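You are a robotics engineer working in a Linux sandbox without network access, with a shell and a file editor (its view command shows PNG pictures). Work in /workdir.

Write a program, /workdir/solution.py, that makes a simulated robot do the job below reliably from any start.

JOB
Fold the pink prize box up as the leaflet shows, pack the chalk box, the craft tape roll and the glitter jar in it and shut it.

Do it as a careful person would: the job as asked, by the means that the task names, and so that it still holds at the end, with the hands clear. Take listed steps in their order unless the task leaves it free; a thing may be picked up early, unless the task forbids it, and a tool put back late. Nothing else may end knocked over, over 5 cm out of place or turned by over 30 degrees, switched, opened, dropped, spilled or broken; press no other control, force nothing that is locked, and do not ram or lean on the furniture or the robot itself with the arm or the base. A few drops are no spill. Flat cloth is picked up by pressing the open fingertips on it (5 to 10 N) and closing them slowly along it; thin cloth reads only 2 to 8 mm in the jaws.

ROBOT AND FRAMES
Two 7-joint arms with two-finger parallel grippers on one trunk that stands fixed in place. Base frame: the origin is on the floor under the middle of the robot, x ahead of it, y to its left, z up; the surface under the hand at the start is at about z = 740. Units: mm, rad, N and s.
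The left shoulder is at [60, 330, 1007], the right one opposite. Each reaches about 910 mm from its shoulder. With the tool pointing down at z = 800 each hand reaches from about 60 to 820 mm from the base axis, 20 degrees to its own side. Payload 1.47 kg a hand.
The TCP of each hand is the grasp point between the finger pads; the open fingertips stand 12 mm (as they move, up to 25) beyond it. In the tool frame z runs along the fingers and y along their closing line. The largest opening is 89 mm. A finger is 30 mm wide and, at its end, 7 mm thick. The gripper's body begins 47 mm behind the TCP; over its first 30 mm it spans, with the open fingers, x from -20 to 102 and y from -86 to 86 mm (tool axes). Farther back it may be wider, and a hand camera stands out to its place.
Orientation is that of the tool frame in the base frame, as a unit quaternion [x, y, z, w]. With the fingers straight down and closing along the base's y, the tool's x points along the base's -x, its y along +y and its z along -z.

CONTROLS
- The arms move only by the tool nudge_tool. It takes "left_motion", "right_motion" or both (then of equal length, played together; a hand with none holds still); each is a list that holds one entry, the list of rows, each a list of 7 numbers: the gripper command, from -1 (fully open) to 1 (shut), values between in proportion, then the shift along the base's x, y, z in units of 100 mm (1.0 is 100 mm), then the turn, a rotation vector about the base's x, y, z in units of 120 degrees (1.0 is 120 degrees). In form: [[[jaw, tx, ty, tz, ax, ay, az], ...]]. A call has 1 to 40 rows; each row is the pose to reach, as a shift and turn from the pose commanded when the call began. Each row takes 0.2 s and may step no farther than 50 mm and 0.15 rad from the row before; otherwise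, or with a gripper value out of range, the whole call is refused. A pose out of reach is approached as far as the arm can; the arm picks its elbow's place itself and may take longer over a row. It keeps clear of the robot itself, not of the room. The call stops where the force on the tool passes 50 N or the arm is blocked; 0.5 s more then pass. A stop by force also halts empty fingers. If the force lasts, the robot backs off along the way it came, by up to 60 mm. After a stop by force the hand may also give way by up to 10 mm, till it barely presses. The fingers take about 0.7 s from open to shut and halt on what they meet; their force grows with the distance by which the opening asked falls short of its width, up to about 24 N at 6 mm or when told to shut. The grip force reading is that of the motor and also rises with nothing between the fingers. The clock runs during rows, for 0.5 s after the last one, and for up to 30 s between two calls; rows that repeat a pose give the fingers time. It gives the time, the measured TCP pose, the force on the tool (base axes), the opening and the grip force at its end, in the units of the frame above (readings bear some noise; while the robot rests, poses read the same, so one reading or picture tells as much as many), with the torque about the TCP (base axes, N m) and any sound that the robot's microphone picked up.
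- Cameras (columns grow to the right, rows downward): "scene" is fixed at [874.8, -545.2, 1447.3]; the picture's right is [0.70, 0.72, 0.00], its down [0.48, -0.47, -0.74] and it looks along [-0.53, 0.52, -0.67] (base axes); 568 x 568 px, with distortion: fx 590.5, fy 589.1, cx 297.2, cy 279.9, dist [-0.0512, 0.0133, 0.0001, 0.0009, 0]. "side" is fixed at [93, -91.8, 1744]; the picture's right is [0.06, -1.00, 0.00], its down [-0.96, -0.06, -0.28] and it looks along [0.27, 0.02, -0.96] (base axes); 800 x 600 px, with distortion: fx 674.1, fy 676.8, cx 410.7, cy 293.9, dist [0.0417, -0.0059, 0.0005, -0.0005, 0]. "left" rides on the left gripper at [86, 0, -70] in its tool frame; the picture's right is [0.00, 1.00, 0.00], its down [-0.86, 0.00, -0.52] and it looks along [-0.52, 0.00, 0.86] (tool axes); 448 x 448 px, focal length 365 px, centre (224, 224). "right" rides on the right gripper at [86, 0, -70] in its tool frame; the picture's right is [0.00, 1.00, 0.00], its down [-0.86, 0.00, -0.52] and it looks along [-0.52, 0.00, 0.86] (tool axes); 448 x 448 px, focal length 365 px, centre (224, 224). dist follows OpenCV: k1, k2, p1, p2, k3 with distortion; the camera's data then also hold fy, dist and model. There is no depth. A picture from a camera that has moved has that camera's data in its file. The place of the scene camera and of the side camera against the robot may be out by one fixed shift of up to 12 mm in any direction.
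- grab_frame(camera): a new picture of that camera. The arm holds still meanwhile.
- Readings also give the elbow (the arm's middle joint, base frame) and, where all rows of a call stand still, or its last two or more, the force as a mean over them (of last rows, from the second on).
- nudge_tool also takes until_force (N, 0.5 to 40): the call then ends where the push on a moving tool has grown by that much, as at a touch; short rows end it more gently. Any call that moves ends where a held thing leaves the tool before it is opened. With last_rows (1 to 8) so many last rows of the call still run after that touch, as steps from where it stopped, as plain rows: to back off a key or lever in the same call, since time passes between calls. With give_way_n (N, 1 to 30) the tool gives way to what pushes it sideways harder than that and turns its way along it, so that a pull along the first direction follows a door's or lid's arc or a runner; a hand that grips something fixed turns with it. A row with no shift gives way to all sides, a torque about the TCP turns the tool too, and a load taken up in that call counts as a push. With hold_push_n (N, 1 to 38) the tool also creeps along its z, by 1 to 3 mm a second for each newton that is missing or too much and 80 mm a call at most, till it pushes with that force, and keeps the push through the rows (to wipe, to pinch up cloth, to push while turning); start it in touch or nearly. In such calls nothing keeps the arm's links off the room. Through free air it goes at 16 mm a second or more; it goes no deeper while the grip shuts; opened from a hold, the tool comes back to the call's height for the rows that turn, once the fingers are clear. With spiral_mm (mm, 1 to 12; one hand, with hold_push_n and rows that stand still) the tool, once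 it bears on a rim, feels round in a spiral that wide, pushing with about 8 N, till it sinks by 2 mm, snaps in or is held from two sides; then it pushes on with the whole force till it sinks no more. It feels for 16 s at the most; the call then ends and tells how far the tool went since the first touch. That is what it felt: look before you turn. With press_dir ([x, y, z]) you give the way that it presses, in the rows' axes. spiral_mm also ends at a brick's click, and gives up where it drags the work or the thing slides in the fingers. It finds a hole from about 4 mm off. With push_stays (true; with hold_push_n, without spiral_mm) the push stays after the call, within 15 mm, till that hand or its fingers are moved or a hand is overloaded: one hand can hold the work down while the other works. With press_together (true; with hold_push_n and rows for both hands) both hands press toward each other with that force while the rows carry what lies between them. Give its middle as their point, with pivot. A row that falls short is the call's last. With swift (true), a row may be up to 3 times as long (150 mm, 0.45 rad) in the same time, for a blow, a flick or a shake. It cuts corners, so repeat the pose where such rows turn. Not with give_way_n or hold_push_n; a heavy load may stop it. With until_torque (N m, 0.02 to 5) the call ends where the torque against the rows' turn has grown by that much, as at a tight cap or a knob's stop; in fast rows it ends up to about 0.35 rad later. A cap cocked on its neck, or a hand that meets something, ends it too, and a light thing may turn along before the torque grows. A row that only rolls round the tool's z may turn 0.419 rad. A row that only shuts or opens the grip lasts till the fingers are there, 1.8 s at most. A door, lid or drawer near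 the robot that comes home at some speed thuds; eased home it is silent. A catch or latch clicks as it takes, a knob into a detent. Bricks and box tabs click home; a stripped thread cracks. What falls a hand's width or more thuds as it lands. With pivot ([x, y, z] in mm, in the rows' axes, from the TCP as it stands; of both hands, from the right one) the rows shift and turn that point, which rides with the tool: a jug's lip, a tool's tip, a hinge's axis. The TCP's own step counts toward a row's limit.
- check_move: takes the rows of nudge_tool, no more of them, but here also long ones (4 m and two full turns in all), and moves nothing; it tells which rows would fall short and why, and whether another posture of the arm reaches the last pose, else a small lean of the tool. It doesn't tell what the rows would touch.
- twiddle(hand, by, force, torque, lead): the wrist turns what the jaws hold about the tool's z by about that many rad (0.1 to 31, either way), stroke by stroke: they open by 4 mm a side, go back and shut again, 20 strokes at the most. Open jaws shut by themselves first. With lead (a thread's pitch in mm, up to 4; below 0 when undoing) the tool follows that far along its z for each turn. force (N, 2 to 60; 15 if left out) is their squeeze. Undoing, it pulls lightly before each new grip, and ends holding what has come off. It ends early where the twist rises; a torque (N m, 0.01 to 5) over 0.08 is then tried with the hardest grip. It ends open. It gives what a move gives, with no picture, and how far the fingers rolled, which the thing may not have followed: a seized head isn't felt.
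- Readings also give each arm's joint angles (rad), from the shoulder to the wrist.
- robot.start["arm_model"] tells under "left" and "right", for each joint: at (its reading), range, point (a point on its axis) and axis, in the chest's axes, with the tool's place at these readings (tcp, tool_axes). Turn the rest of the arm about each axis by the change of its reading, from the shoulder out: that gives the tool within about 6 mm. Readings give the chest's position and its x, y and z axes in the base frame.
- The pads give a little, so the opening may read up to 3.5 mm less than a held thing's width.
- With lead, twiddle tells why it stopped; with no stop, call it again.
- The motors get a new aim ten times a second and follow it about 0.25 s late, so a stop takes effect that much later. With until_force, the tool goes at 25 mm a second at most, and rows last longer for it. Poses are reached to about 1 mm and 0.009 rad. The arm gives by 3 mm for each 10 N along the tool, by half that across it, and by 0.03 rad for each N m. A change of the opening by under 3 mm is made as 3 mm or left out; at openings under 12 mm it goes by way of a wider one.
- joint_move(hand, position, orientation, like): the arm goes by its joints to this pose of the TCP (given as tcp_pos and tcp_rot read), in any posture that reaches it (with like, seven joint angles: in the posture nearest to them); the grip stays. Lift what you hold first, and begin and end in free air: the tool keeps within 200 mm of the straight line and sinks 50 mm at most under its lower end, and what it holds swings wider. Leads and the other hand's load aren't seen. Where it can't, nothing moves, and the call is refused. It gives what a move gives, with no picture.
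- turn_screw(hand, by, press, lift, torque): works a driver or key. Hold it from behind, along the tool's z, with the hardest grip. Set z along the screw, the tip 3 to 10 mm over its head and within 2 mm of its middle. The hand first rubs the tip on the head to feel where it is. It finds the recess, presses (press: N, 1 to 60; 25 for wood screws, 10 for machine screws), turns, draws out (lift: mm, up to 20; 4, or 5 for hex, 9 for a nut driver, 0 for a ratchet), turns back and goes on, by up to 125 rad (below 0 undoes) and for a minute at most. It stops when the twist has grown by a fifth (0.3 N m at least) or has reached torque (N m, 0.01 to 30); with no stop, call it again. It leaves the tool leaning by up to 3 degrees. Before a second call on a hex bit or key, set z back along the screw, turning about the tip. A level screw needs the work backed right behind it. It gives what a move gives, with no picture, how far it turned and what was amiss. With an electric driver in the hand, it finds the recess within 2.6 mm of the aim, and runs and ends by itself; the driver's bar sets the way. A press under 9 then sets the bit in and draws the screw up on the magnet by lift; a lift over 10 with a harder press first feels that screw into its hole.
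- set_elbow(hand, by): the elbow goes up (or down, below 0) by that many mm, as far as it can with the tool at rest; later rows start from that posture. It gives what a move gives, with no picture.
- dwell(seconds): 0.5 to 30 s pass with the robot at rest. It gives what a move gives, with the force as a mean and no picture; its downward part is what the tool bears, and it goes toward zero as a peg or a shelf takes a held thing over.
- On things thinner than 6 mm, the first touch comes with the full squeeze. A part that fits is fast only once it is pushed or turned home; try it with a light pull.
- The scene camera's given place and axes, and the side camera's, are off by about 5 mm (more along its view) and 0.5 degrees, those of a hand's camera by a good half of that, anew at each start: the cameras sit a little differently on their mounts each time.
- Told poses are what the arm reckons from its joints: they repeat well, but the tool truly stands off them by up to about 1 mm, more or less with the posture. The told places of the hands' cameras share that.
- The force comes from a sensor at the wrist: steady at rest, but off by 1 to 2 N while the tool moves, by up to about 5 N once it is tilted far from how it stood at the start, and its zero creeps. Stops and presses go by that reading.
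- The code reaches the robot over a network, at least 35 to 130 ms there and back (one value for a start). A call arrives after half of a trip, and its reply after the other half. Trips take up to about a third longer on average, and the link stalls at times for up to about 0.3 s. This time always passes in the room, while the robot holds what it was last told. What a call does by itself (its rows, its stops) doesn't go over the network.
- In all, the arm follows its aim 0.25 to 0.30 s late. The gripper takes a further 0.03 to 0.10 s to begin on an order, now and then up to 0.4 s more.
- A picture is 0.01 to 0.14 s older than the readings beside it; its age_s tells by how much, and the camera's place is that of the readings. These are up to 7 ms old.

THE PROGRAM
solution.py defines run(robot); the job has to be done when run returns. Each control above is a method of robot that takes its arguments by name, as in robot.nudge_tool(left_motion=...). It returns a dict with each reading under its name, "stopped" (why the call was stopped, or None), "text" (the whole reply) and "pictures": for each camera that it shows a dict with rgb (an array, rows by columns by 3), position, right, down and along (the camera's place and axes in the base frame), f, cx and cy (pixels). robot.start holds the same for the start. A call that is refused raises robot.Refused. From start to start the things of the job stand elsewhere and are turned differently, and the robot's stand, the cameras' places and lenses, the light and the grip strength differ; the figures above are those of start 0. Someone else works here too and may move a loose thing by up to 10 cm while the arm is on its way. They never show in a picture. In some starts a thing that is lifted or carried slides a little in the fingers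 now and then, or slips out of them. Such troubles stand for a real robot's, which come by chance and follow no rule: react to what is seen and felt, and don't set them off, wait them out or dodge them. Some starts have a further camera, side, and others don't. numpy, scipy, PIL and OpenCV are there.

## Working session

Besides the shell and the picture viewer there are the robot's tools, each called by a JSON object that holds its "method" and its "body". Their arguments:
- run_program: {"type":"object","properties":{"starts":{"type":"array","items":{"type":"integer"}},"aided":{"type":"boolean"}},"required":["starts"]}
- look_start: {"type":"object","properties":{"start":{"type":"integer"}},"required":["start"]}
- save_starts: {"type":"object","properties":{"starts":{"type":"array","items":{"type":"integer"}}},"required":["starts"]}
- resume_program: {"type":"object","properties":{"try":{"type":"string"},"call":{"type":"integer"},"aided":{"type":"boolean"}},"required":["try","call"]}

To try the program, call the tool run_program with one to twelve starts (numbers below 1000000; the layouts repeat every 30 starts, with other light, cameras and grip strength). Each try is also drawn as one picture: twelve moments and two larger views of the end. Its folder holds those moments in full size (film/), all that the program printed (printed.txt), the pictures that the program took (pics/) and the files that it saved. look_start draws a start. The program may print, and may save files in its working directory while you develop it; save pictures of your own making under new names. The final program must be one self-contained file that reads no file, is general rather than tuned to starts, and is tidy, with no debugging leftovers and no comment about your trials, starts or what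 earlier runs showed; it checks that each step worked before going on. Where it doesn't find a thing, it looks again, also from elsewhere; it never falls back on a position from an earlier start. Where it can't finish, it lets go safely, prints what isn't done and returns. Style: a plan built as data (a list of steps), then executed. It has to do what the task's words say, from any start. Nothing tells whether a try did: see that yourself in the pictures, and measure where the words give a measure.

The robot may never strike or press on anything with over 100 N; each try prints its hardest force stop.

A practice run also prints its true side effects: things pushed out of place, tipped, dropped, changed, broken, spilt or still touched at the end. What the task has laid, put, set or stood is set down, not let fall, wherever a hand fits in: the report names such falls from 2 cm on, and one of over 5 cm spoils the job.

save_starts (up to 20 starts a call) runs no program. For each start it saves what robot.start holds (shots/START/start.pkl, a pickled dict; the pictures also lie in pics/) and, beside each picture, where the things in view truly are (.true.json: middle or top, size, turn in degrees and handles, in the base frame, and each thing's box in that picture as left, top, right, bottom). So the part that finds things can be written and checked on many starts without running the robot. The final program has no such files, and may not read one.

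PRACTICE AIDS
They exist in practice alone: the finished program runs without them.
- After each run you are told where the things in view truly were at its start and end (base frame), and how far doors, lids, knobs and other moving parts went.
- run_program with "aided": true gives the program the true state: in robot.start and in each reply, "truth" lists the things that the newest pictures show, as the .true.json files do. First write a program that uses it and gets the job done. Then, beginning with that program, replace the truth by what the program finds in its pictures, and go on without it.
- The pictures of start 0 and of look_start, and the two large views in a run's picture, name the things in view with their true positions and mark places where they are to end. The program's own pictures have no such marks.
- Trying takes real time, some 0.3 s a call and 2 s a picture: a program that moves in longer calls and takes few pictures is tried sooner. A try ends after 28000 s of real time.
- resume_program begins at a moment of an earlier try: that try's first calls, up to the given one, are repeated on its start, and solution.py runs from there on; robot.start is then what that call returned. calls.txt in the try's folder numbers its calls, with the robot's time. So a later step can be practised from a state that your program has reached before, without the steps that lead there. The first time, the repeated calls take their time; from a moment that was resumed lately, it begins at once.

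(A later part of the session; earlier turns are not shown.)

```bash
cd /workdir; cat dev/src/3_arms.py dev/src/4_job.py
```

```text
# ---------------------------------------------------------------------------------------------------
# Moving the arms. A pose is [x, y, z of the TCP, azimuth of the hand's camera, lean toward x,
# lean toward y, opening]; the lean is that of the hand's upper end.

HANDS = ('left', 'right')
DOWN = Rotation.from_quat([0, 1, 0, 0])
OPEN = 89.0


def tip_reach(width):
    """How far the fingertips stand beyond the TCP."""
    return np.sqrt(55 ** 2 - (width / 2 - 8.8) ** 2) - 29.3


def orientation(pose):
    lean = Rotation.from_rotvec([-pose[5], pose[4], 0], degrees=True)
    return lean * Rotation.from_euler('z', pose[3] - 180, degrees=True) * DOWN


def shifted(pose, shift, width=None):
    return np.r_[pose[:3] + shift, pose[3:6], pose[6] if width is None else width]


class Arms:
    """Plays ways made of poses, and keeps track of the pose that each arm was last told."""

    def __init__(self, robot):
        self.robot, self.reading = robot, robot.start
        self.heard = ''
        self.told = {'left': np.r_[0, 0, 0, -90, 0, 0, OPEN], 'right': np.r_[0, 0, 0, 90, 0, 0, OPEN]}
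        self.told = {hand: self.measured(hand) for hand in HANDS}

    def measured(self, hand):
        turn = Rotation.from_quat(self.reading[hand + '_tcp_rot'])
        up = -turn.apply([0, 0, 1])
        lean = up[:2] * np.degrees(np.arccos(np.clip(up[2], -1, 1))) / max(np.hypot(*up[:2]), 1e-9)
        camera = (Rotation.from_rotvec([lean[1], -lean[0], 0], degrees=True) * turn).apply([1, 0, 0])
        before = self.told[hand]
        azimuth = before[3] + wrap(np.degrees(np.arctan2(camera[1], camera[0])) - before[3])
        return np.r_[self.reading[hand + '_tcp_pos'], azimuth, lean, before[6]]

    def force(self, hand):
        return np.linalg.norm(self.reading[hand + '_contact_force'])

    def width(self, hand):
        return self.reading[hand + '_gripper_width']

    def solids(self):
        return [solid for hand in HANDS for solid in hand_solids(
            np.array(self.reading[hand + '_tcp_pos']), orientation(self.measured(hand)).as_matrix(), self.width(hand))]

    def rows(self, hand, way, step):
        rows, here = [], self.told[hand]
        for pose in way:
            change = pose - here
            turn = np.hypot(*change[4:6]) + abs(change[3])
            count = max(1, int(np.ceil(max(np.linalg.norm(change[:3]) / step, turn / 8))))
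            rows += [here + change * (k + 1) / count for k in range(count)]
            here = pose
        return rows

    def motion(self, hand, rows):
        start = self.told[hand]
        back = orientation(start).inv()
        return [[[float(np.clip(1 - 2 * row[6] / OPEN, -1, 1)), *((row[:3] - start[:3]) / 100).tolist(),
                  *((orientation(row) * back).as_rotvec(degrees=True) / 120).tolist()] for row in rows]]

    def play(self, ways, step=40, **options):
        """Play each hand's way, all at once. Gives whether they ran to their ends."""
        plan = {hand: self.rows(hand, way, step) for hand, way in ways.items()}
        count = max(map(len, plan.values()))
        plan = {hand: rows + rows[-1:] * (count - len(rows)) for hand, rows in plan.items()}
        done = 0
        for _ in range(count // 40 + 8):
            part = {hand: rows[done:done + 40] for hand, rows in plan.items()}
            reply = self.robot.nudge_tool(**{hand + '_motion': self.motion(hand, rows) for hand, rows in part.items()},
                                          **options)
            self.note(reply)
            for hand, rows in part.items():
                self.told[hand] = rows[-1]
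                if reply['stopped'] or 'hold_push_n' in options or 'out of reach' in reply['text']:
                    self.told[hand] = self.measured(hand)
            if 'passed its limit' in reply['text'] or 'was blocked' in reply['text']:
                raise Trouble('a hand met something')
            if reply['stopped'] and 'left the tool' not in reply['text']:
                return False
            if reply['stopped']:
                done += int(np.argmin(sum(np.linalg.norm((np.array(rows) - self.told[hand])[:, :6], axis=1)
                                          for hand, rows in part.items())))
            else:
                done += 40
            if done >= count:
                return True
        raise Trouble('the arm keeps stopping')

    def note(self, reply):
        self.reading = reply
        self.heard += reply['text'].partition('heard:')[2].partition('\n')[0]

    def move(self, hand, *way, step=40, **options):
        return self.play({hand: way}, step, **options)

    def travel(self, hand, *way, step=40, **options):
        """A move that ends in free air, where the pose that is read is the pose that the arm was told."""
        finished = self.move(hand, *way, step=step, **options)
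        error = self.measured(hand) - self.told[hand]
        self.told[hand] = self.told[hand] + error * (1 if np.linalg.norm(error[:3]) > 1.5 else 0.5)
        return finished

    def reach(self, hand, *way, step=40):
        """Travel, and make sure of having arrived."""
        self.travel(hand, *way, step=step)
        if np.linalg.norm((self.told[hand] - way[-1])[:3]) > 3:
            self.travel(hand, way[-1], step=step)
        if np.linalg.norm((self.told[hand] - way[-1])[:3]) > 6:
            raise Trouble(f'the {hand} hand cannot get there')

    def rise(self, hand, by, width=None):
        self.travel(hand, shifted(self.told[hand], (0, 0, by), width))

    def set_width(self, hand, width, rows=3):
        self.move(hand, *[shifted(self.told[hand], 0, width)] * rows)

    def touch(self, hand, pose, force, step=3):
        """Go toward a pose until something is felt. Gives whether it was."""
        return not self.move(hand, pose, step=step, until_force=force)

    def push(self, hand, force, direction, way=None, step=3, **options):
        way = way or [self.told[hand]] * 5
        self.move(hand, *way, step=step, hold_push_n=force, press_dir=[float(k) for k in direction], **options)

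    def insist(self, hand, pose, most):
        """Make up for the give of the arm until the tool itself is at the pose, with a force up to most."""
        for _ in range(4):
            error = (pose - self.measured(hand))[:3]
            if np.linalg.norm(error) < 1.2 or self.force(hand) > most:
                return
            self.move(hand, shifted(self.told[hand], error * min(1, 5 / np.linalg.norm(error))), step=3)

    def dwell(self, seconds):
        self.note(self.robot.dwell(seconds=seconds))

    def raise_elbow(self, hand):
        if self.reading[hand + '_elbow'][2] < 1230:
            self.note(self.robot.set_elbow(hand=hand, by=250))
            self.told[hand] = self.measured(hand)


# ---------------------------------------------------------------------------------------------------
# What the program knows about the work, and the moves that all steps share.

DOWNWARD = (0, 0, -1)
SHOULDERS = {'left': (60, 330), 'right': (60, -330)}


class Job:
    def __init__(self, robot):
        self.robot, self.arms = robot, Arms(robot)
        self.gains = {camera: white_gains(picture['rgb']) for camera, picture in robot.start['pictures'].items()}
        self.mounts = {camera: np.zeros(6) for camera in self.gains}
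        x, y, _ = np.mean([robot.start[hand + '_tcp_pos'] for hand in HANDS], axis=0)
        self.state = {**dict.fromkeys(PANELS, 0.0), 'x': x, 'y': y, 'z': TABLE_Z + BOARD, 'yaw': 0.0}
        self.play = {}
        self.posts = dict.fromkeys(HANDS)
        self.sightings = {}
        self.overfold = {}
        self.attempt = 0

    def to_base(self, point):
        return turn_matrix((0, 0, 1), self.state['yaw']) @ point + [self.state[key] for key in 'xyz']

    def to_box(self, points):
        return (points - np.array([self.state[key] for key in 'xyz'])) @ turn_matrix((0, 0, 1), self.state['yaw'])

    def tip(self, u, v, h, camera, width=0.0, lean=(0, 0), pad=None):
        """The pose with the middle of the fingertips at this place, or the tip of the pad on the side named."""
        yaw = self.state['yaw']
        pose = np.r_[0, 0, 0, camera + yaw, turn_matrix((0, 0, 1), yaw)[:2, :2] @ lean, width]
        turn = orientation(pose)
        across = 0 if pad is None else np.sign(turn.apply([0, 1, 0]) @ heading(pad + yaw)) * width / 2
        return shifted(pose, self.to_base([u, v, h]) - turn.apply([0, across, tip_reach(width)]))

    def view(self, camera):
        picture = self.robot.grab_frame(camera=camera)['pictures'][camera]
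        view = View(camera, picture, self.gains[camera], self.mounts[camera], self.arms.solids())
        if camera in HANDS:
            for item in ITEMS:
                sighting = find_item(view, item, self.state['z'])
                if sighting and sighting.misfit < 3.5:
                    self.sightings[item] = sighting
        return view

    def look(self, hand, u, v, camera, *guesses, height=160):
        """Update the state by the guess that fits best, from over this place; from higher up if need be."""
        views = []
        for higher, reach in ((0, 24), (50, 130)):
            self.arms.travel(hand, self.tip(u, v, height + higher, camera, OPEN))
            views.append(self.view(hand))
            states = [track(views, self.state, self.play, guess, reach) for guess in guesses or [{}]]
            fits = [agreement(views, state) for state in states]
            if max(fits) > 0.6:
                self.state = states[np.argmax(fits)]
                return
        raise Trouble('the box does not look as it should')

    def bear_on(self, hand, pose, force):
        """Come down toward the pose until the hand touches, and leave it pressing there."""
        if not self.arms.touch(hand, pose, 5, step=5):
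            raise Trouble('there is nothing to hold down')
        home = np.r_[SHOULDERS[hand] - pose[:2], 0]
        eased = shifted(self.arms.told[hand], 0.06 * force * home / np.linalg.norm(home))
        self.arms.push(hand, force, DOWNWARD, [eased] * 5, push_stays=True)

    def hold(self, hand, u, v, width, lean):
        """Hold the card down at this place, with the hand leaning toward its own side."""
        if self.posts[hand] != (u, v):
            self.let_go(hand)

            def over(h):
                return self.tip(u, v, h, 90 * np.sign(lean), width, (0, lean))

            self.arms.reach(hand, over(100), over(60))
            self.bear_on(hand, over(-6), 28)
            self.posts[hand] = (u, v)
            if (self.arms.measured(hand) - over(0))[2] > 16:
                raise Trouble('something is under the holding hand')

    def let_go(self, hand):
        post, self.posts[hand] = self.posts[hand], None
        if post == 'item':
            here = self.arms.told[hand]
            self.arms.touch(hand, shifted(here, (0, 0, self.state['z'] + tip_reach(here[6]) + 3.5 - here[2])), 3, step=4)
            self.arms.set_width(hand, here[6] + 15)
        if post == 'pinch':
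            self.arms.set_width(hand, 32)
        if post:
            self.arms.rise(hand, 85)

    def park(self, hand):
        self.let_go(hand)
        sign = 1 if hand == 'left' else -1
        self.arms.travel(hand, self.tip(0, 60 * sign + 250 * sign - 45, 190, 0, 50))
        self.arms.raise_elbow(hand)

    def stand_clear(self):
        """Let go of everything, go straight up and then aside."""
        for hand in HANDS:
            self.let_go(hand)
            self.arms.rise(hand, max(0, self.state['z'] + 150 - self.arms.told[hand][2]))
        for hand in HANDS:
            self.park(hand)

    def refit(self):
        """Find the box again with both hands' cameras, after an attempt that went wrong."""
        views = []
        for hand, v, camera in (('left', 130, 90), ('right', -200, -90)):
            self.arms.travel(hand, self.tip(0, v, 220, camera, OPEN))
            views.append(self.view(hand))
        self.state = track(views, self.state, self.play, {}, 130)
```

```bash
cd /workdir; cat dev/src/5_fold.py
```

```text
# ---------------------------------------------------------------------------------------------------
# The steps. Each gives by how much it missed its aim; nothing or less means that it worked.

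SET_SHARE = 0.6
SET_TIME = 10


def find_blank(job):
    """Find the flat blank, and learn from it how the hands' cameras truly sit."""
    arms = job.arms
    if job.attempt:
        arms.play({hand: [np.r_[450, sign * (330 - 90 * job.attempt), 1020, 0, 0, 0, OPEN]]
                   for hand, sign in zip(HANDS, (1, -1))})
    views = [job.view(camera) for camera in job.gains]
    job.state = search(views, job.state, 330, np.arange(-24, 25, 6), 12)
    job.state = refine(views, job.state, {'x': 20, 'y': 20, 'yaw': 5}, (16, 10, 6))
    if agreement(views, job.state) < 0.15:
        return 1
    views = []
    for camera, height, lean in ((-90, 190, 0), (0, 190, 0), (0, 100, 0), (90, 150, 15)):
        arms.play({'left': [job.tip(0, 110, height, camera, OPEN, (0, lean))],
                   'right': [job.tip(0, -190, height, -camera, OPEN, (0, -lean))]})
        views += [job.view(hand) for hand in HANDS]
    job.state = search(views, job.state, 120, (-4, 0, 4), 8)
    arms.reach('left', job.tip(0, 30, 80, 90), job.tip(0, 30, 22, 90))
    if not arms.touch('left', job.tip(0, 30, -15, 90), 4):
        return 1
    job.state['z'] += (arms.measured('left') - job.tip(0, 30, CARD - 0.4, 90))[2]
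    arms.travel('left', job.tip(0, 30, 160, 90, OPEN))
    views.append(job.view('left'))
    mounts = {hand: job.mounts[hand] for hand in HANDS}
    job.state = refine(views, job.state, {'x': 20, 'y': 20, 'yaw': 5}, (16, 10, 6, 4, 3, 3), mounts=mounts)
    fits = [agreement([view], job.state) for view in views]
    miss = max(0.5 - min(fits), 0.7 - np.mean(fits))
    if miss <= 0:
        job.mounts.update(mounts)
    return miss


def overfold(job, name, first, wanted):
    """How far to fold a crease so that it springs back to the wanted angle."""
    if name in job.overfold and job.state[name] > 50:
        job.overfold[name] = min(168, job.overfold[name] + (wanted - job.state[name]) / SET_SHARE)
    return job.overfold.setdefault(name, first)


Flat = namedtuple('Flat', 'length camera first second sweep')
SIDE_WALL = Flat(47, -90, first=(70, 4), second=(70, 8), sweep=(36, 4))
WING = Flat(39, -90, first=(44, 6), second=(30, 10), sweep=(24, 10))
FLAP = Flat(38, 0, first=(44, 6), second=(30, 10), sweep=(24, 25))


def fold_flat(job, name, flat, hinge, top, aside=0):
    """With the right hand, prise a panel off the board by its edge, get under it and fold it over to top.

    flat gives the opening and the outward lean of the hand for the two prises and for the sweep."""
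    arms, length, angle = job.arms, flat.length, job.state[name]
    outward = PANELS[name].outward
    out, inward = heading(outward)[:2], -heading(outward + job.state['yaw'])

    def pad(r, h, stance, along=0):
        return job.tip(*(hinge + r * out + (0, along)), h, flat.camera, stance[0], stance[1] * out, outward)

    def prise(force, start, end, step):
        """Press the pad on the edge and lift. Gives whether the pad stayed on it."""
        arms.push('right', force, inward, [arms.told['right']] * 4)
        for low, high in ((start, (start + end) / 2), ((start + end) / 2, end)):
            arc = [shifted(arms.told['right'], length * ((cosd(low) - cosd(a)) * inward + (0, 0, sind(a) - sind(low))))
                   for a in np.linspace(low, high, 4)[1:]]
            arms.push('right', force, inward, arc, step=step)
            if (arms.told['right'] - arc[-1])[:3] @ inward > 14:
                arms.rise('right', 60)
                return False
        return True

    def behind(a, r=length - 9):
        return pad(r * cosd(a) + 1.5 * sind(a), 1.5 + r * sind(a) - 1.5 * cosd(a), flat.sweep, aside)

    arms.reach('right', pad(length + 10, 80, flat.first))
    if angle < 12:
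        arms.reach('right', pad(length + 9, 7, flat.first))
        arms.touch('right', pad(length + 9, -6, flat.first), 3, step=2)
        level = (arms.measured('right') - pad(length + 9, 0, flat.first))[2]
        arms.move('right', pad(length + 2, level + 0.2, flat.first))
        if not prise(min(21, 15 + 2 * job.attempt), 0, 42, 2):
            return
        arms.travel('right', pad(length + 14, 0.67 * length, flat.second))
    if angle < 40:
        start = max(17, angle)
        level = max(3, length * sind(start) - 11)
        arms.travel('right', pad(length + 10, level, flat.second), pad(length * cosd(start) + 3, level, flat.second))
        if not prise(8 + job.attempt, start, start + 29, 3):
            return
        here = arms.told['right']
        arms.move('right', *[shifted(here, length * (a * inward + (0, 0, b))) for a, b in ((0.21, 0.15), (0.38, 0.22))],
                  step=4)
    else:
        arms.travel('right', pad(length + 5, length - 20, flat.sweep, aside), behind(min(angle - 15, 75), length - 13))
    arms.move('right', behind(90, length - 11), *[behind(a) for a in range(105, int(top) - 4, 15)], behind(top), step=4)
    arms.insist('right', behind(top), 20)
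    arms.dwell(SET_TIME)
    rest = SET_SHARE * top
    arms.move('right', *[behind(a) for a in np.arange(top - 15, rest - 20, -15)], behind(rest - 20), step=8)
    arms.travel('right', pad((length - 9) * cosd(rest - 20) + 6, 80, flat.sweep, aside))


def fold_side(job, side):
    name, ears = side_name(side), [ear_name(side, end) for end in (BACK, FRONT)]
    job.hold('left', 0, 45, 30, 25)
    if job.attempt or side == NEAR:
        job.look('right', side * 70, -15, -90, {name: (0, 110)} if job.attempt else {})
    if job.state[name] < 87:
        fold_flat(job, name, SIDE_WALL, np.array([side * 86.5, 10]), overfold(job, name, 148, 90), aside=-22)
        job.look('right', side * 70, -15, -90, {name: (0, 60)}, {name: (60, 110), **dict.fromkeys(ears, -12)})
        job.play.update(dict.fromkeys([name, *ears], 3))
    return 86 - job.state[name]


def fold_ear(job, side, end, hand, post):
    """Turn the ear in between the nearly shut fingers, then push it farther with the corner of one pad."""
    arms, name = job.arms, ear_name(side, end)
    hinge = np.array([side * 86.5, end * 68.5])

    def along(a):
        return np.array([-side * sind(a), end * cosd(a)])

    def fork(a, h=22, width=6, wide=1):
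        return job.tip(*(hinge + 38 * along(a) + (side * wide, 0)), h, side * end * (a - 90), width)

    def behind(a, h=13):
        corner = hinge + 42 * along(a) + 1.5 * along(a - 90)
        return job.tip(*(corner - (side * 14.5, 0)), h, 0, 30, (0, end * 12), end * 90)

    other = HANDS[hand == 'left']
    if job.posts[hand]:
        job.hold(other, *post)
        job.let_go(hand)
    job.hold(other, *post)
    job.look(hand, side * 55, end * 60, -side * end * 90, {name: (-70, 110)})
    if job.state[name] < 86:
        start = max(0, job.state[name])
        wide = 12 if start < 20 else 0
        arms.reach(hand, fork(start, 90, 64, wide), fork(start, 22, 64, wide))
        arms.move(hand, fork(start, 22, 30, wide / 3), *[fork(start)] * 3)
        arms.move(hand, *[fork(a) for a in np.linspace(start, 90, 14)], step=20)
        top = overfold(job, name, 150, 90)
        arms.move(hand, job.tip(side * 40, end * 72, 18, 0, 30, (0, end * 6), end * 90),
                  *[behind(a) for a in np.linspace(95, top, 7)], step=8)
        arms.dwell(SET_TIME)
        arms.move(hand, *[behind(a) for a in np.linspace(top, 78, 5)[1:]], step=12)
        arms.travel(hand, behind(78, 90))
        job.state[name] = 90
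        job.look(hand, side * 45, end * 50, 0, {name: (-30, 120)})
    return 86 - job.state[name]


def side_grip(job, side, h=24, width=0, pitch=0):
    """The right hand astride a side wall, with the tray pitched up about its back crease."""
    v = 44 - (h - 24) * 0.47
    return job.tip(side * 86.5, -72 + v * cosd(pitch) - h * sind(pitch), v * sind(pitch) + h * cosd(pitch),
                   -90, width, (0, -25 - pitch))


def pinch_side(job, side):
    job.arms.reach('right', side_grip(job, side, 100, 36), side_grip(job, side, 24, 36))
    job.arms.move('right', side_grip(job, side, 24, 12), *[side_grip(job, side)] * 3)
    job.posts['right'] = 'pinch'
    job.state[side_name(side)] = 90


def look_at_front(job):
    job.look('left', 0, 75, 0, {'front': (0, 95), 'rim': (0, 100), 'inner': (0, 110)})


def raise_front(job):
    """Tip the tray so that the front lifts off the board, get a finger under it and stand it up."""
    arms = job.arms

    def fork(v, h, lean, width):
        return job.tip(0, v, h, 0, width, (0, lean))

    def arc(a, width=8, r=72):
        return fork(72 + r * cosd(a), 1.5 + r * sind(a), 90 - a, width)

    job.let_go('left')
    job.let_go('right')
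    if job.attempt:
        look_at_front(job)
    else:
        job.look('left', 0, 75, 0)
    if job.state['front'] < 35:
        arms.reach('left', fork(200, 150, 45, 50))
        if abs(job.state['far side'] - 90) > 3:
            pinch_side(job, FAR)
            job.let_go('right')
        pinch_side(job, NEAR)
        arms.move('right', *[side_grip(job, NEAR, pitch=a) for a in (3, 6, 9, 12, 14)])
        arms.reach('left', fork(187, 103, 45, 50))
        arms.move('left', fork(137, 53, 45, 50), step=15)
        shares = np.linspace(0, 1, 7)[1:]
        arms.play({'left': [fork(137 - 14 * k, 53, 45, 50 - 42 * k) for k in shares],
                   'right': [side_grip(job, NEAR, pitch=14 * (1 - k)) for k in shares]})
        arms.move('left', *[arc(a) for a in range(50, 91, 5)], fork(66, 73, -4, 8))
        arms.dwell(8)
        arms.move('left', *[arc(a) for a in range(90, 54, -5)], arc(55, 30), arc(55, 30))
        arms.travel('left', arc(55, 30, 130))
        job.state['front'] = 50
        job.look('left', 0, 75, 0, {'front': (0, 95)})
        job.play.update(front=3, rim=3, inner=3)
    return 35 - job.state['front']


def on_inner_wall(front, roll, r):
    """The place (v, h) on the inner wall's face, r from its crease, with the rim and it turned by roll."""
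    return (np.array([72, 1.5]) + 48 * heading(front)[:2] + 6 * heading(front + roll / 2)[:2]
            + r * heading(front + roll)[:2] + 1.5 * heading(front + roll - 90)[:2])


def bend_inner_wall(job):
    """Stand the front wall up and bend the inner wall level, ending with the left hand astride both."""
    arms = job.arms

    def pusher(v, h, lean, width=0):
        return job.tip(0, v, h, 0, width, (0, lean), -90)

    def behind(a, width=OPEN):
        return job.tip(0, 74 + 48 * cosd(a), max(4, 48 * sind(a) - 9), 0, width, (0, 20), 90)

    front, rolled = job.state['front'], job.state['rim'] + job.state['inner']
    if rolled < 60:
        first = max(15, front - 18)
        v, h = on_inner_wall(first, rolled, 30)
        arms.reach('left', pusher(v + 25, h + 50, 40), pusher(v + 6, h + 4, 40))
        stages = ((50, 5, 40), (65, 25, 30), (80, 40, 15), (91, 55, 8), (91, 75, 8), (91, 90, 8))
        arms.move('left', *[pusher(*(on_inner_wall(angle, max(roll, rolled), 30) + (3, 0)), lean)
                            for angle, roll, lean in stages if angle > first], step=6)
        v, h = on_inner_wall(91, 90, 28)
        arms.move('left', pusher(v - 3, h, 0), pusher(v - 3, h, 0, 42), pusher(v - 3, h, 8, 42), step=6)
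    else:
        outside = shifted(behind(front), 10 * heading(90 + job.state['yaw']))
        arms.reach('left', shifted(outside, (0, 0, 80)), outside)
        arms.move('left', *[behind(a) for a in np.linspace(front, 89, 8)], behind(89, 65), behind(89, 42), step=5)
    for roll, lean in ((110, 8), (125, 6)):
        v, h = on_inner_wall(91, roll, 28)
        arms.move('left', pusher(v, h, lean, 75 - v), step=5)


def squeeze_inner_wall(job):
    """Bring the inner wall's foot to the front wall. Its tabs scrape the floor, so it is pinched very low."""
    arms = job.arms

    def astride(inside, h, outside=75):
        return job.tip(0, (inside + outside) / 2, h, 0, outside - inside)

    arms.move('left', astride(43, 32), astride(44, 11), step=4)
    for h in (5, 2.5, 7, 1):
        arms.move('left', astride(47, h + 1), astride(52, h), astride(57, h), astride(62, h), astride(62, h),
                  *[job.tip(0, 68.5, h, 0)] * 4, step=3)
        together = arms.width('left') < 13
        arms.move('left', *[astride(46, h + 3, 76)] * 3)
        if together:
            break
    arms.travel('left', job.tip(0, 66, 25, 0, 30), job.tip(0, 69, 80, 0, 30))


def roll_inner_wall(job):
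    """Push the inner wall over the ears, squeeze it to the front wall and press the tabs home."""
    arms = job.arms
    if job.posts['right'] != 'pinch':
        look_at_front(job)
        pinch_side(job, NEAR)
    arms.heard = ''
    if job.state['front'] < 80 or job.state['rim'] + job.state['inner'] < 150:
        bend_inner_wall(job)
        squeeze_inner_wall(job)
    job.state.update(front=89.5, rim=85, inner=95)
    job.look('left', 0, 50, 0, {'front': (0, 95)})
    if job.state['front'] < 80:
        look_at_front(job)
        return 1
    arms.reach('left', job.tip(0, 68, 80, 0), job.tip(0, 68, 62, 0))
    if arms.touch('left', job.tip(0, 68, 42, 0), 5, step=2):
        arms.push('left', 13, DOWNWARD)
        arms.push('left', 20 + 5 * job.attempt, DOWNWARD)
    arms.rise('left', 40)
    if 'click' not in arms.heard and not job.attempt:
        return 1
    job.state.update(front=89.5, rim=93, inner=87)
    job.state.update(dict.fromkeys([*map(side_name, (NEAR, FAR)), ear_name(NEAR, FRONT), ear_name(FAR, FRONT)], 90))
    job.play = {ear_name(side, BACK): 2 for side in (NEAR, FAR)}
    return 0
```

```bash
cd /workdir; cat dev/src/6_lid.py dev/src/7_pack.py dev/src/8_plan.py
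```

```text
def front_grip(job, h=22, width=0, pitch=0, shift=(0, 0)):
    """The left hand astride the front wall, with the tray pitched up about its front edge."""
    return job.tip(shift[0], shift[1] + 73.5 - 4.5 * cosd(pitch) + h * sind(pitch), 4.5 * sind(pitch) + h * cosd(pitch),
                   0, width, (0, pitch))


def pinch_front(job):
    job.arms.reach('left', front_grip(job, 100, 36), front_grip(job, 22, 36))
    job.arms.move('left', front_grip(job, 22, 16), *[front_grip(job)] * 3)
    job.posts['left'] = 'pinch'


UPRIGHT = {'floor': 0, 'back': (0, 70)}
ROCKED = {'back': 0, 'floor': (15, 60)}
SHUT_OR_NOT = ({'lid': (60, 100), 'back': (85, 90)}, {'back': (20, 90), 'lid': (0, 90)})


def look_at_lid(job, *guesses):
    job.look('left', 0, 0, 90, *guesses, height=210)


def draw_tray_in(job):
    """Slide the tray toward the left arm, as far as the items allow, so that both hands reach its lid."""
    job.let_go('right')
    job.park('right')
    across = float(np.clip(450 - job.state['x'], -25, 25))
    along = max(0.0, -90 - job.state['y'])
    if along > 15:
        job.arms.travel('left', job.tip(0, 190, 170, -90, OPEN))
        job.view('left')
    for item, sighting in job.sightings.items():
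        u, v, _ = job.to_box(footprint(item, sighting.centre, sighting.yaw)).T
        if (abs(u - across / 2) < 110).any() and v.min() > 0:
            along = max(0.0, min(along, v.min() - 105))
    job.look('left', 0, 50, 0)
    pinch_front(job)
    job.arms.move('left', front_grip(job, 22.5, shift=(across, along)), step=15)
    job.state['x'], job.state['y'], _ = job.to_base([across, along, 0])
    job.let_go('left')
    job.look('left', 0, 50, 0)
    return 0


def raise_back(job):
    """Tip the tray so that the lid lifts off the board, get a finger under its flap and stand it up."""
    arms = job.arms

    def under(a, r):
        return job.tip(0, -72 - r * cosd(a) - 1.5 * sind(a), 1.5 + r * sind(a) - 1.5 * cosd(a), 0, 50, (0, -45), -90)

    if job.attempt:
        look_at_lid(job, UPRIGHT)
    if job.state['back'] < 25:
        arms.reach('right', under(25, 280))
        pinch_front(job)
        arms.move('left', *[front_grip(job, pitch=a) for a in (3, 6, 9, 12)])
        arms.reach('right', under(12, 270), under(3, 238))
        arms.move('right', under(3, 200), step=20)
        shares = np.linspace(0, 1, 5)[1:]
        arms.play({'left': [front_grip(job, pitch=12 * (1 - k)) for k in shares],
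                   'right': [under(3 + 10 * k, 196) for k in shares]})
        arms.move('right', *[under(a, 192) for a in range(20, 101, 10)], step=15)
        arms.dwell(SET_TIME)
        arms.move('right', *[under(a, 192) for a in (85, 75, 65, 55, 45, 35, 28)], step=30)
        arms.travel('right', under(28, 280))
        job.let_go('left')
        job.state['back'] = 40
        look_at_lid(job, UPRIGHT)
        job.play.update(back=3, lid=2)
    return 25 - job.state['back']


def look_down_on_lid(job, u, guess):
    job.look('right', u, -255, -90, guess, height=150)


def lay_lid_down(job):
    """Rock the box over onto its lid and hold the lid down, so that its wings and flap lie on the board."""
    arms = job.arms
    if job.posts['left'] == 'lid':
        return

    def on_lid(a):
        return job.tip(0, -72 - 88 * cosd(a) + 7 * sind(a), 7 + 88 * sind(a), 90, 0, (0, 20))

    job.park('right')
    if job.attempt:
        look_at_lid(job, UPRIGHT, ROCKED)
    if job.state['floor'] < 15:
        arms.reach('left', job.tip(0, 40, 130, 90, 0, (0, 20)), on_lid(85))
        arms.move('left', *[on_lid(a) for a in range(70, 9, -10)], step=12)
        job.state.update(floor=job.state['back'], back=0.0, lid=0.0)
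    else:
        arms.reach('left', job.tip(0, -130, 190, 90, 0, (0, 20)), job.tip(0, -160, 25, 90, 0, (0, 20)))
    job.bear_on('left', job.tip(0, -160, -6, 90, 0, (0, 20)), 28)
    job.posts['left'] = 'lid'
    job.play = {**{name: spread for name, spread in job.play.items() if name not in ('back', 'lid')}, 'floor': 3}


def fold_wing(job, side):
    name = wing_name(side)
    lay_lid_down(job)
    look_down_on_lid(job, side * 50, {name: (0, 115)} if job.attempt else {})
    if job.state[name] < 89:
        fold_flat(job, name, WING, np.array([side * 81.5, -208]), overfold(job, name, 155, 93))
        job.state[name] = 93
        look_down_on_lid(job, side * 50, {name: (0, 115)})
        job.play[name] = 2
    return 89 - job.state[name]


def fold_flap(job):
    """The flap is left short of square: its spring against the front wall is what keeps the lid shut."""
    lay_lid_down(job)
    look_down_on_lid(job, 0, {'flap': (0, 100)} if job.attempt else {})
    if job.state['flap'] < 55:
        fold_flat(job, 'flap', FLAP, np.array([0, -252.5]), overfold(job, 'flap', 108, 64))
        job.state['flap'] = 64
        look_down_on_lid(job, 0, {'flap': (0, 100)})
        job.play['flap'] = 2
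    return 55 - job.state['flap']


def set_tray_down(job):
    """Rock the box back onto its floor by its rim."""
    arms = job.arms

    def on_rim(a):
        return job.tip(0, -72 + 153 * cosd(a + 19.3), 4 + 153 * sind(a + 19.3), 90)

    job.park('right')
    if job.posts['left'] == 'lid':
        job.posts['left'] = None
        arms.rise('left', 30)
        arms.travel('left', job.tip(0, -150, 190, 90, 0, (0, 20)))
    look_at_lid(job, UPRIGHT, ROCKED)
    rock = job.state['floor']
    if rock > 5:
        arms.reach('left', shifted(on_rim(rock + 6), (0, 0, 30)), on_rim(rock + 4))
        arms.move('left', *[on_rim(a) for a in np.linspace(rock, 0, 7)], step=10)
        arms.dwell(2)
        arms.travel('left', job.tip(0, 80, 100, 90))
        look_at_lid(job, UPRIGHT, ROCKED)
    job.play.pop('floor', None)
    job.play.update(back=3, lid=2)
    return job.state['floor'] - 5


def shut_lid(job):
    """The right hand swings the lid over while the left tucks the flap in behind the front wall."""
    arms = job.arms

    def on_lid(back, lid, r, off, lean=40):
        down = heading(180 - back - lid)
        v, h = (-72, 1.5) + (48 * heading(180 - back) + r * down + off * heading(270 - back - lid))[:2]
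        return job.tip(0, v, h, 0, 0, (0, -lean))

    def swing(back, lid):
        return on_lid(back, lid, np.interp(lid, (0, 20, 30, 40, 48, 52), (115, 105, 95, 80, 60, 45)),
                      np.interp(lid, (0, 40, 55, 80, 90), (5, 4, 0.5, 0.5, 1.5)), np.interp(lid, (20, 30), (45, 40)))

    def on_flap(lid, flap, r, lean=45, width=50):
        v, h = (-72, 49.5) + (133 * heading(90 - lid) + r * heading(90 - lid - flap) + 1.5 * heading(180 - lid - flap))[:2]
        return job.tip(0, v, h, 0, width, (0, lean), 90)

    def on_rim(h):
        return job.tip(0, 76, h, 90, 40, (0, 25))

    look_at_lid(job, UPRIGHT, *(SHUT_OR_NOT if job.attempt else ()))
    back, lid = job.state['back'], max(0.0, job.state['lid'])
    if back + lid < 165:
        arms.raise_elbow('right')
        arms.reach('left', on_rim(100), on_rim(62))
        job.bear_on('left', on_rim(40), 14)
        job.posts['left'] = 'rim'
        first = max(8, back - 16)
        arms.reach('right', on_lid(first, 0, 215, 5, 45), swing(first, lid))
        arms.move('right', *[swing(a, lid) for a in np.linspace(first, 90, 8)], step=20)
        arms.move('right', *[swing(90, a) for a in (10, 20, 30, 40, 48, 52) if a > lid], swing(90, 52), step=10)
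        job.posts['left'] = None
        arms.rise('left', 14)
        arms.reach('left', job.tip(0, 150, 90, 90, 40, (0, 25)), job.tip(0, 130, 130, 0, 50, (0, 45)))
        arms.move('right', swing(90, 56), swing(90, 60), step=5)
        arms.reach('left', on_flap(60, 30, 26), on_flap(60, 50, 26), step=15)
        arms.move('left', *[on_flap(60, a, 26) for a in (65, 75, 85, 95, 104)], step=5)
        angles = np.linspace(60, 79, 9)
        arms.play({'left': [on_flap(a, 103, *(np.interp(a, (63, 79), pair) for pair in ((26, 17), (45, 21), (50, 40))))
                            for a in angles],
                   'right': [swing(90, a) for a in angles]})
        away = turn_matrix((0, 0, 1), job.state['yaw'])
        arms.travel('left', *[shifted(arms.told['left'], away @ shift) for shift in ((0, 8, 6), (0, 60, 70))], step=8)
        arms.move('right', swing(90, 85), swing(90, 90), step=3)
    else:
        arms.reach('right', job.tip(0, -60, 120, 0, 0, (0, -40)), job.tip(0, -27, 72, 0, 0, (0, -40)))
        arms.touch('right', swing(90, 90), 5)
    arms.push('right', 12, DOWNWARD)
    arms.dwell(SET_TIME)
    arms.rise('right', 80)
    job.park('right')
    arms.dwell(5)
    job.state.update(back=88, lid=57, flap=80)
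    job.look('left', 0, 70, 90, *SHUT_OR_NOT, height=170)
    return 174 - job.state['back'] - job.state['lid']


Grasp = namedtuple('Grasp', 'camera width')
LOOKOUTS = ((0, 190), (-110, 200), (110, 200), (0, 340), (-130, 350), (130, 350), (0, 30), (-150, 30), (150, 30))


def choose_grasp(job, item, sighting):
    """The way of taking the item that leaves the fingers most room, with the camera off the far side."""
    centre = job.to_box(sighting.centre)
    edge = np.linspace(-1, 1, 18)
    walls = [(86 * a, 70 * b) for k in edge for a, b in ((k, 1), (k, -1), (1, k), (-1, k))]
    others = [job.to_box(footprint(other, seen.centre, seen.yaw))[:, :2]
              for other, seen in job.sightings.items() if other != item]
    around = np.vstack([walls, *others, *((a + b) / 2 for a, b in ((o, np.roll(o, 1, axis=0)) for o in others))])
    if item.round:
        grasps = [Grasp(camera, item.width) for camera in range(-180, 91, 15)]
    else:
        along = sighting.yaw - job.state['yaw']
        grasps = [Grasp(along + 90 * k, item.length if k % 2 else item.width) for k in range(-3, 3)
                  if -195 <= along + 90 * k <= 105]

    def merit(grasp):
        a, b = abs((around - centre[:2]) @ np.array([heading(grasp.camera)[:2], heading(grasp.camera + 90)[:2]]).T).T
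        room = np.hypot(np.maximum(a - 16, 0), np.maximum(b - grasp.width / 2 - 21, 0)).min()
        far_out = max(0, centre[0] + 102 * cosd(grasp.camera) - 190)
        return min(room, 12) - 0.15 * far_out - 0.3 * (grasp.width - item.width) - 0.005 * abs(grasp.camera)

    return max(grasps, key=merit)


def look_at_item(job, item, u, v, camera, height):
    """A fresh sighting of the item, from nearly straight over this place."""
    job.arms.travel('left', job.tip(*((u, v) - 0.3 * height * heading(camera)[:2]), height, camera, OPEN))
    sighting = find_item(job.view('left'), item, job.state['z'])
    if sighting:
        job.sightings[item] = sighting
    return sighting


def seek(job, item):
    """Look where the item was last seen, else all round, until it is seen from close by."""
    lookouts = iter(LOOKOUTS)
    for turn in (0, -50, 50) * 5:
        last = job.sightings.pop(item, None)
        if last:
            u, v, _ = job.to_box(last.centre)
            camera = np.clip(choose_grasp(job, item, last).camera + turn, -190, 100)
            sighting = look_at_item(job, item, u, v, camera, 120)
            if sighting and np.linalg.norm(sighting.centre - last.centre) < 30:
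                return sighting
        else:
            place = next(lookouts, None)
            if place is None:
                break
            look_at_item(job, item, *place, -90, 200)
    raise Trouble(f'the {item.name} is nowhere to be seen')


def off_berth(job, item, sighting):
    """By how much the item lies too far from its place in the box."""
    return np.linalg.norm(job.to_box(sighting.centre)[:2] - item.berth[:2]) - 9


def pack(job, item):
    arms = job.arms
    job.park('right')
    look_at_lid(job)
    sighting = seek(job, item)
    if off_berth(job, item, sighting) <= 0:
        return 0
    grasp = choose_grasp(job, item, sighting)
    u, v, _ = job.to_box(sighting.centre)
    inside = abs(u) < 86 and abs(v) < 70
    low = 3 + CARD * inside
    wide, firm = grasp.width + 16, grasp.width - item.squeeze

    arms.reach('left', job.tip(u, v, 70, grasp.camera, wide), job.tip(u, v, 55 if inside else 35, grasp.camera, wide))
    if arms.touch('left', job.tip(u, v, low, grasp.camera, wide), 6, step=5):
        arms.rise('left', 70)
        return np.inf
    arms.move('left', *[job.tip(u, v, low, grasp.camera, firm)] * 5)
    job.posts['left'] = 'item'

    berth_u, berth_v, lie = item.berth
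    camera = lie + (90 if grasp.width > item.width else 0)
    camera = min((camera - 180 * k for k in (0, 1, 2) if camera - 180 * k <= 105), key=lambda c: abs(c - grasp.camera))
    way = [job.tip(u, v, 34, grasp.camera, firm)]
    if not inside:
        gate = (berth_u, 125) if v > 100 else (u, v)
        way += [job.tip(*gate, 34, camera if v > 100 else grasp.camera, firm), job.tip(*gate, 66, camera, firm),
                job.tip(berth_u, 25, 66, camera, firm)]
    for pose in (*way, job.tip(berth_u, berth_v, 34, camera, firm)):
        arms.travel('left', pose, step=25)
        if arms.reading['left_grip_force'] < 3.5:
            job.posts['left'] = None
            arms.rise('left', 60)
            return np.inf
    job.let_go('left')
    sighting = look_at_item(job, item, berth_u, berth_v, camera, 120)
    return off_berth(job, item, sighting) if sighting else np.inf


# ---------------------------------------------------------------------------------------------------
# The plan. A step is tried again while it misses; after its last attempt a miss up to grace will do.

Step = namedtuple('Step', 'words action details grace')
ATTEMPTS = 4

PLAN = [
    Step('find the blank', find_blank, (), 0),
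    Step('fold the near side up', fold_side, (NEAR,), 4),
    Step('fold the far side up', fold_side, (FAR,), 4),
    Step('fold the far back ear in', fold_ear, (FAR, BACK, 'right', (0, 85, 60, 25)), 4),
    Step('fold the near back ear in', fold_ear, (NEAR, BACK, 'right', (0, 85, 60, 25)), 4),
    Step('fold the far front ear in', fold_ear, (FAR, FRONT, 'right', (-30, 146, 50, 20)), 8),
    Step('fold the near front ear in', fold_ear, (NEAR, FRONT, 'left', (0, -110, 60, -25)), 8),
    Step('fold the front wall up', raise_front, (), 10),
    Step('roll the inner wall over and lock it', roll_inner_wall, (), 0),
    Step('bring the tray within reach of both hands', draw_tray_in, (), 0),
    Step('fold the back wall up', raise_back, (), 5),
    Step('fold the near wing in', fold_wing, (NEAR,), 3),
    Step('fold the far wing in', fold_wing, (FAR,), 3),
    Step('fold the flap in', fold_flap, (), 10),
    Step('set the box on its floor', set_tray_down, (), 0),
    *(Step(f'pack the {item.name}', pack, (item,), 12) for item in ITEMS),
    Step('shut the lid', shut_lid, (), 0),
]


def carry_out(job, step):
    """Gives whether the step is done."""
    miss, shaken = np.inf, False
    for job.attempt in range(ATTEMPTS):
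        try:
            if shaken:
                job.stand_clear()
                if step.action is not find_blank:
                    job.refit()
            miss, shaken = step.action(job, *step.details), False
        except (Trouble, job.robot.Refused) as trouble:
            print(f'{step.words}: {trouble}')
            miss, shaken = np.inf, True
        if miss <= 0:
            break
    return miss <= step.grace


def run(robot):
    job = Job(robot)
    left_to_do = list(PLAN)
    while left_to_do and carry_out(job, left_to_do[0]):
        left_to_do.pop(0)
    try:
        job.stand_clear()
    except (Trouble, robot.Refused) as trouble:
        print(f'moving the hands clear: {trouble}')
    print('Not done: ' + '; '.join(step.words for step in left_to_do) if left_to_do else 'The box is packed and shut.')
```

```bash
cd /workdir; cat dev/src/spy.py dev/build.py dev/tk.py dev/sm.py dev/ed.py
```

```text
# ======================= dev spy =======================
import pickle, inspect, time as _time, traceback
_log = open('log.txt', 'w')
_real_print = print
def log(*a):
    _log.write(' '.join(str(x) for x in a) + '\n'); _log.flush()
def print(*a):
    log('!!', *a); _real_print(*a)
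_STD = ('stops so far', 't:', 'left_', 'right_', 'chest', 'left joints', 'right joints')
S = {'true': None, 'calls': 0, 'job': None, 'shown': {}, 'items': {}, 'pics': 0}
def _f(v, k=0): return '(' + ','.join(f'{x:.{k}f}' for x in v) + ')'
def _take(res):
    tr = res.get('truth')
    if tr:
        S['true'] = true_state(tr, S['true'])
        S['fresh'] = [TRUE_NAMES[n] for n in [t['name'].replace('pink prize box ', '') for t in tr] if n in TRUE_NAMES]
        for t in tr:
            if t['name'] in [i.name for i in ITEMS]: S['items'][t['name']] = t
def _changes():
    T = S['true']
    if not T or 'x' not in T: return ''
    o = {SHORT[n]: f'{T[n] + 0.01:.0f}'.replace('-0', '0') for n in SHORT}
    o['~'] = '%.0f,%.0f,%.1f' % (T['x'], T['y'], round(T['yaw'] * 2) / 2)
    for n, t in S['items'].items(): o[n[:2]] = '%d,%d,%d,t%d' % (*t['centre'], t['tilt'])
    out = ' '.join(f'{k}={v}' for k, v in o.items() if v != S['shown'].get(k, '0'))
    S['shown'].update(o)
    return out
class Spy:
    def __init__(s, robot):
        s.r = robot; s.start = robot.start; s.Refused = robot.Refused; _take(robot.start)
    def __getattr__(s, name):
        def call(**kw):
            res = getattr(s.r, name)(**kw)
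            S['calls'] += 1; _take(res); job = S['job']
            if name == 'grab_frame':
                S['pic'] = res['pictures'][kw['camera']]
                return res
            fr = [f for f in inspect.stack()[1:9] if f.function not in ('play', 'move', 'travel', 'reach', 'call', '<dictcomp>', '<listcomp>')]
            where = ' '.join(f'{f.function[:9]}:{f.lineno}' for f in fr[:2][::-1] if f.function not in ('carry_out', 'run', 'act'))
            extra = [l[:(50 if 'held thing' in l else 260)] for l in res['text'].split('\n') if not l.startswith(_STD) and 'as much as was asked' not in l]
            hs = [h for h in HANDS if h + '_motion' in kw or kw.get('hand') == h]
            parts = []
            for h in hs:
                R = Rotation.from_quat(res[h + '_tcp_rot']); w = res[h + '_gripper_width']
                tip = job.to_box(np.array(res[h + '_tcp_pos']) + R.apply([0, 0, tip_reach(w)]))
                g = res[h + '_grip_force']
                parts.append(f"{h[0]}{_f(tip, 1)} F{_f(res[h + '_contact_force'])} w{w:.0f}" + (f' g{g:.0f}' if g > 3 else '') + (f" el{res[h + '_elbow'][2]:.0f}" if res[h + '_elbow'][2] < 1180 else ''))
            log(f"#{S['calls']} {where}", *parts, '|', _changes(), *extra)
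            return res
        return call
_view, _look = Job.view, Job.look
def _spy_view(job, camera):
    v = _view(job, camera)
    S['pics'] += 1
    n = f"v_{S['calls']:03d}_{camera}"
    pickle.dump({'pic': S['pic'], 'res': {k: x for k, x in job.arms.reading.items() if k not in ('pictures', 'arm_model')}, 'true': S['true'], 'items': dict(S['items']), 'state': dict(job.state), 'play': dict(job.play), 'gains': job.gains[camera], 'mount': job.mounts[camera], 'ranges': S.get('ranges')}, open(n + '.pkl', 'wb'))
    S['view'] = v
    return v
def _report(job, ranges):
    T, st = S['true'], job.state
    if T and 'x' in T:
        log(f"   look#{S['calls']} err{_f([st[k] - T[k] for k in ('x', 'y', 'yaw')], 1)} a{agreement([S['view']], st):.2f}", *[f'{SHORT[n]}={st[n]:.0f}/{T[n]:.0f}' for n in SHORT if n in (ranges or {}) or (abs(st[n] - T[n]) > 2.5 and n in S['fresh'])])
    else:
        log(f"   look#{S['calls']} at{_f([st[k] for k in ('x', 'y', 'yaw')], 1)} a{agreement([S['view']], st):.2f}", *[f'{SHORT[n]}={st[n]:.0f}' for n in SHORT if n in (ranges or {})])
def _spy_look(job, hand, u, v, camera, *guesses, height=160):
    S['ranges'] = guesses
    ranges = {k: x for g in guesses for k, x in g.items() if isinstance(x, tuple)}
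    try:
        _look(job, hand, u, v, camera, *guesses, height=height)
    except Trouble:
        log('   look failed')
        if not (USE_TRUTH and S['true']): raise
    finally:
        S['ranges'] = None
        _report(job, ranges)
    if USE_TRUTH and S['true']:
        job.state.update({k: x for k, x in S['true'].items() if k in ('x', 'y', 'yaw', 'floor') or k in S['fresh']})
Job.view, Job.look = _spy_view, _spy_look
_init = Job.__init__
def _spy_init(job, robot):
    _init(job, robot); S['job'] = job
    if RESUME:
        for k, x in RESUME['job'].items(): setattr(job, k, x)
        job.sightings = {i: Sighting(*RESUME['seen'][i.name]) for i in ITEMS if i.name in RESUME['seen']}
        job.arms.told = RESUME['told']; S['calls'] = RESUME['calls']; S['true'] = RESUME['true']
        del PLAN[:RESUME['step']]
Job.__init__ = _spy_init
_ALL = list(PLAN)
def _wrap(step):
    def act(job, *a):
        if job.attempt == 0:
            d = {'job': {k: getattr(job, k) for k in ('gains', 'mounts', 'state', 'play', 'posts', 'overfold')}, 'seen': {i.name: tuple(s) for i, s in job.sightings.items()}, 'told': job.arms.told, 'calls': S['calls'], 'true': S['true'], 'step': _ALL.index(step)}
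            pickle.dump(d, open(f'at_{_ALL.index(step):02d}.pkl', 'wb'))
            if _ALL.index(step) >= STOP_AT: raise SystemExit
        log(f"== {_ALL.index(step)} {step.words} try {job.attempt} call {S['calls']} t={job.arms.reading['t']:.0f}")
        m = step.action(job, *a)
        if _ALL.index(step) == 0:
            _report(job, None); log('   z', round(job.state['z'], 1), *[_f(job.mounts[h], 2) for h in HANDS])
        log(f'   -> miss {m:.1f}')
        return m
    return step._replace(action=act)
PLAN[:] = [_wrap(s) for s in PLAN]
find_blank = PLAN[0].action
_run = run
def run(robot):
    try: _run(Spy(robot))
    except SystemExit: pass
    except Exception:
        log(traceback.format_exc()); raise
    log('END', _changes(), S['calls'], 'calls', S['pics'], 'pics')
"""build.py [spy] [truth] [stop=N] [from=RUN:STEP] [attempts=N]"""
import sys,glob,pickle,base64
a=sys.argv[1:]; opt=dict(x.split('=') for x in a if '=' in x)
s=''.join(open(f).read() for f in sorted(glob.glob('/workdir/dev/src/[0-9]*.py')))
if 'spy' in a:
    res='None'
    if 'from' in opt:
        r,k=opt['from'].split(':'); f=glob.glob(f'/workdir/runs/{int(r):03d}_*/at_{int(k):02d}.pkl')[0]
        raw=open(f,'rb').read(); print('resume',f.split('/')[-2],'call',pickle.loads(raw)['calls'])
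        res='__import__("pickle").loads(__import__("base64").b64decode(%r))'%base64.b64encode(raw)
    s+='\n\n'+open('/workdir/dev/src/truth.py').read()+f"USE_TRUTH={'truth' in a}\nSTOP_AT={opt.get('stop',99)}\nRESUME={res}\nATTEMPTS={opt.get('attempts','ATTEMPTS')}\n"+open('/workdir/dev/src/spy.py').read()
open('/workdir/solution.py','w').write(s); compile(s,'solution.py','exec'); print(len(s.split('\n')),'lines')
import sys,pickle,glob,time,numpy as np,cv2
sys.path.insert(0,'/workdir/dev')
exec(open('/workdir/dev/src/1_model.py').read()+open('/workdir/dev/src/2_vision.py').read())
exec(open('/workdir/dev/src/truth.py').read())
def mkview(cam,pic,res,gains=None,mount=np.zeros(6)):
    hands=[s for h in ('left','right') for s in hand_solids(np.array(res[h+'_tcp_pos']),Rotation.from_quat(res[h+'_tcp_rot']).as_matrix(),res[h+'_gripper_width'])]
    v=View(cam,pic,white_gains(pic['rgb']) if gains is None else gains,mount,hands); v.rgb=pic['rgb']; return v
def draw(view,state,k=1.5):
    im=cv2.resize(np.ascontiguousarray(view.rgb[:,:,::-1]),None,fx=k,fy=k,interpolation=cv2.INTER_CUBIC)
    e=expected_edges(view,state); p=view.project(placed(e,panel_frames(state))); m=match_edges(view,p,e.normals,3)
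    for q,n,d in zip(p,e.normals,m):
        cv2.circle(im,tuple(((q*k-0.5)*16).astype(int)),24,(0,255,0) if abs(d)<2 else (0,0,255),-1,cv2.LINE_AA,4)
    return im
def tile(ims,cols,out='/workdir/dev/m1.png'):
    ims=list(ims)
    while len(ims)%cols: ims.append(ims[0]*0)
    cv2.imwrite(out,np.vstack([np.hstack(ims[i:i+cols]) for i in range(0,len(ims),cols)]))
def load(run,n):
    f=glob.glob(f'/workdir/runs/{run:03d}_*/v_{n:03d}_*.pkl')[0]; d=pickle.load(open(f,'rb'))
    for k in PANELS:
        d["state"].setdefault(k,0.0); d["true"] and d["true"].setdefault(k,0.0)
    d["view"]=mkview(f.split('_')[-1][:-4],d['pic'],d['res'],d['gains'],d['mount']); return d
"""sm.py RUN... : short summary of spy logs"""
import sys,glob,re
for r in sys.argv[1:]:
    f=glob.glob(f'/workdir/runs/{int(r):03d}_*/log.txt')[0]; print('#####',f.split('/')[-2]); out=[]; errs=[]; lo=9
    for l in open(f):
        l=l.rstrip()
        if l.startswith('=='):
            m=re.match(r'== (\d+) .* try (\d) call (\d+) t=(\d+)',l); out.append(f'\n{m[1]}.{m[2]}@{m[3]}' if m[2]!='0' or m[1] in('0','7','11','15') else f'| {m[1]}@{m[3]}'); t=m[4]
        elif l.startswith('   -> miss'): out.append('m'+l.split()[-1])
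        elif l.startswith('   look#'):
            m=re.search(r'err\((.*?),(.*?),(.*?)\) a([\d.]+)(.*)',l)
            if m:
                e=[float(m[k]) for k in (1,2,3)]; a=float(m[4]); bad=[x for x in m[5].split() if abs(int(x.split('=')[1].split('/')[0])-int(x.split('/')[1]))>4 and x[0] not in 'TI']
                if max(abs(e[0]),abs(e[1]))>2.5 or abs(e[2])>0.9 or a<0.72 or bad: out.append('['+l.split()[0][4:]+f' {e[0]},{e[1]},{e[2]} a{a} '+' '.join(bad)+']')
            else:
                m=re.search(r' a([\d.]+)',l)
                if float(m[1])<0.72: out.append('['+l.strip()+']')
        elif l.startswith(('!!','END','   look failed','Trace')) or 'Error' in l: out.append('<'+l.strip()[:110]+'>')
        else:
            for k in ('leant','passed its limit','was blocked','out of reach','thud','crack'):
                if k in l and 'raise_elb' not in l: out.append('{'+l.split()[0]+' '+k+'}')
    print(' '.join(out).strip(),'t',t)
V='/workdir/dev/src/2_vision.py'; J='/workdir/dev/src/4_job.py'; L='/workdir/dev/src/6_lid.py'; P='/workdir/dev/src/7_pack.py'; F='/workdir/dev/src/5_fold.py'
M='/workdir/dev/src/1_model.py'; A='/workdir/dev/src/3_arms.py'; PL='/workdir/dev/src/8_plan.py'; S='/workdir/dev/src/spy.py'
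def sub(p,a,b,n=1):
    s=open(p).read(); assert s.count(a)>=1,(p,a); assert n==0 or s.count(a)==1,('many',a); open(p,'w').write(s.replace(a,b))
def cut(p,start,end,new):
    """replace from start up to (not including) end"""
    s=open(p).read(); a=s.index(start); b=s.index(end,a+1) if end else len(s); open(p,'w').write(s[:a]+new+s[b:])
```

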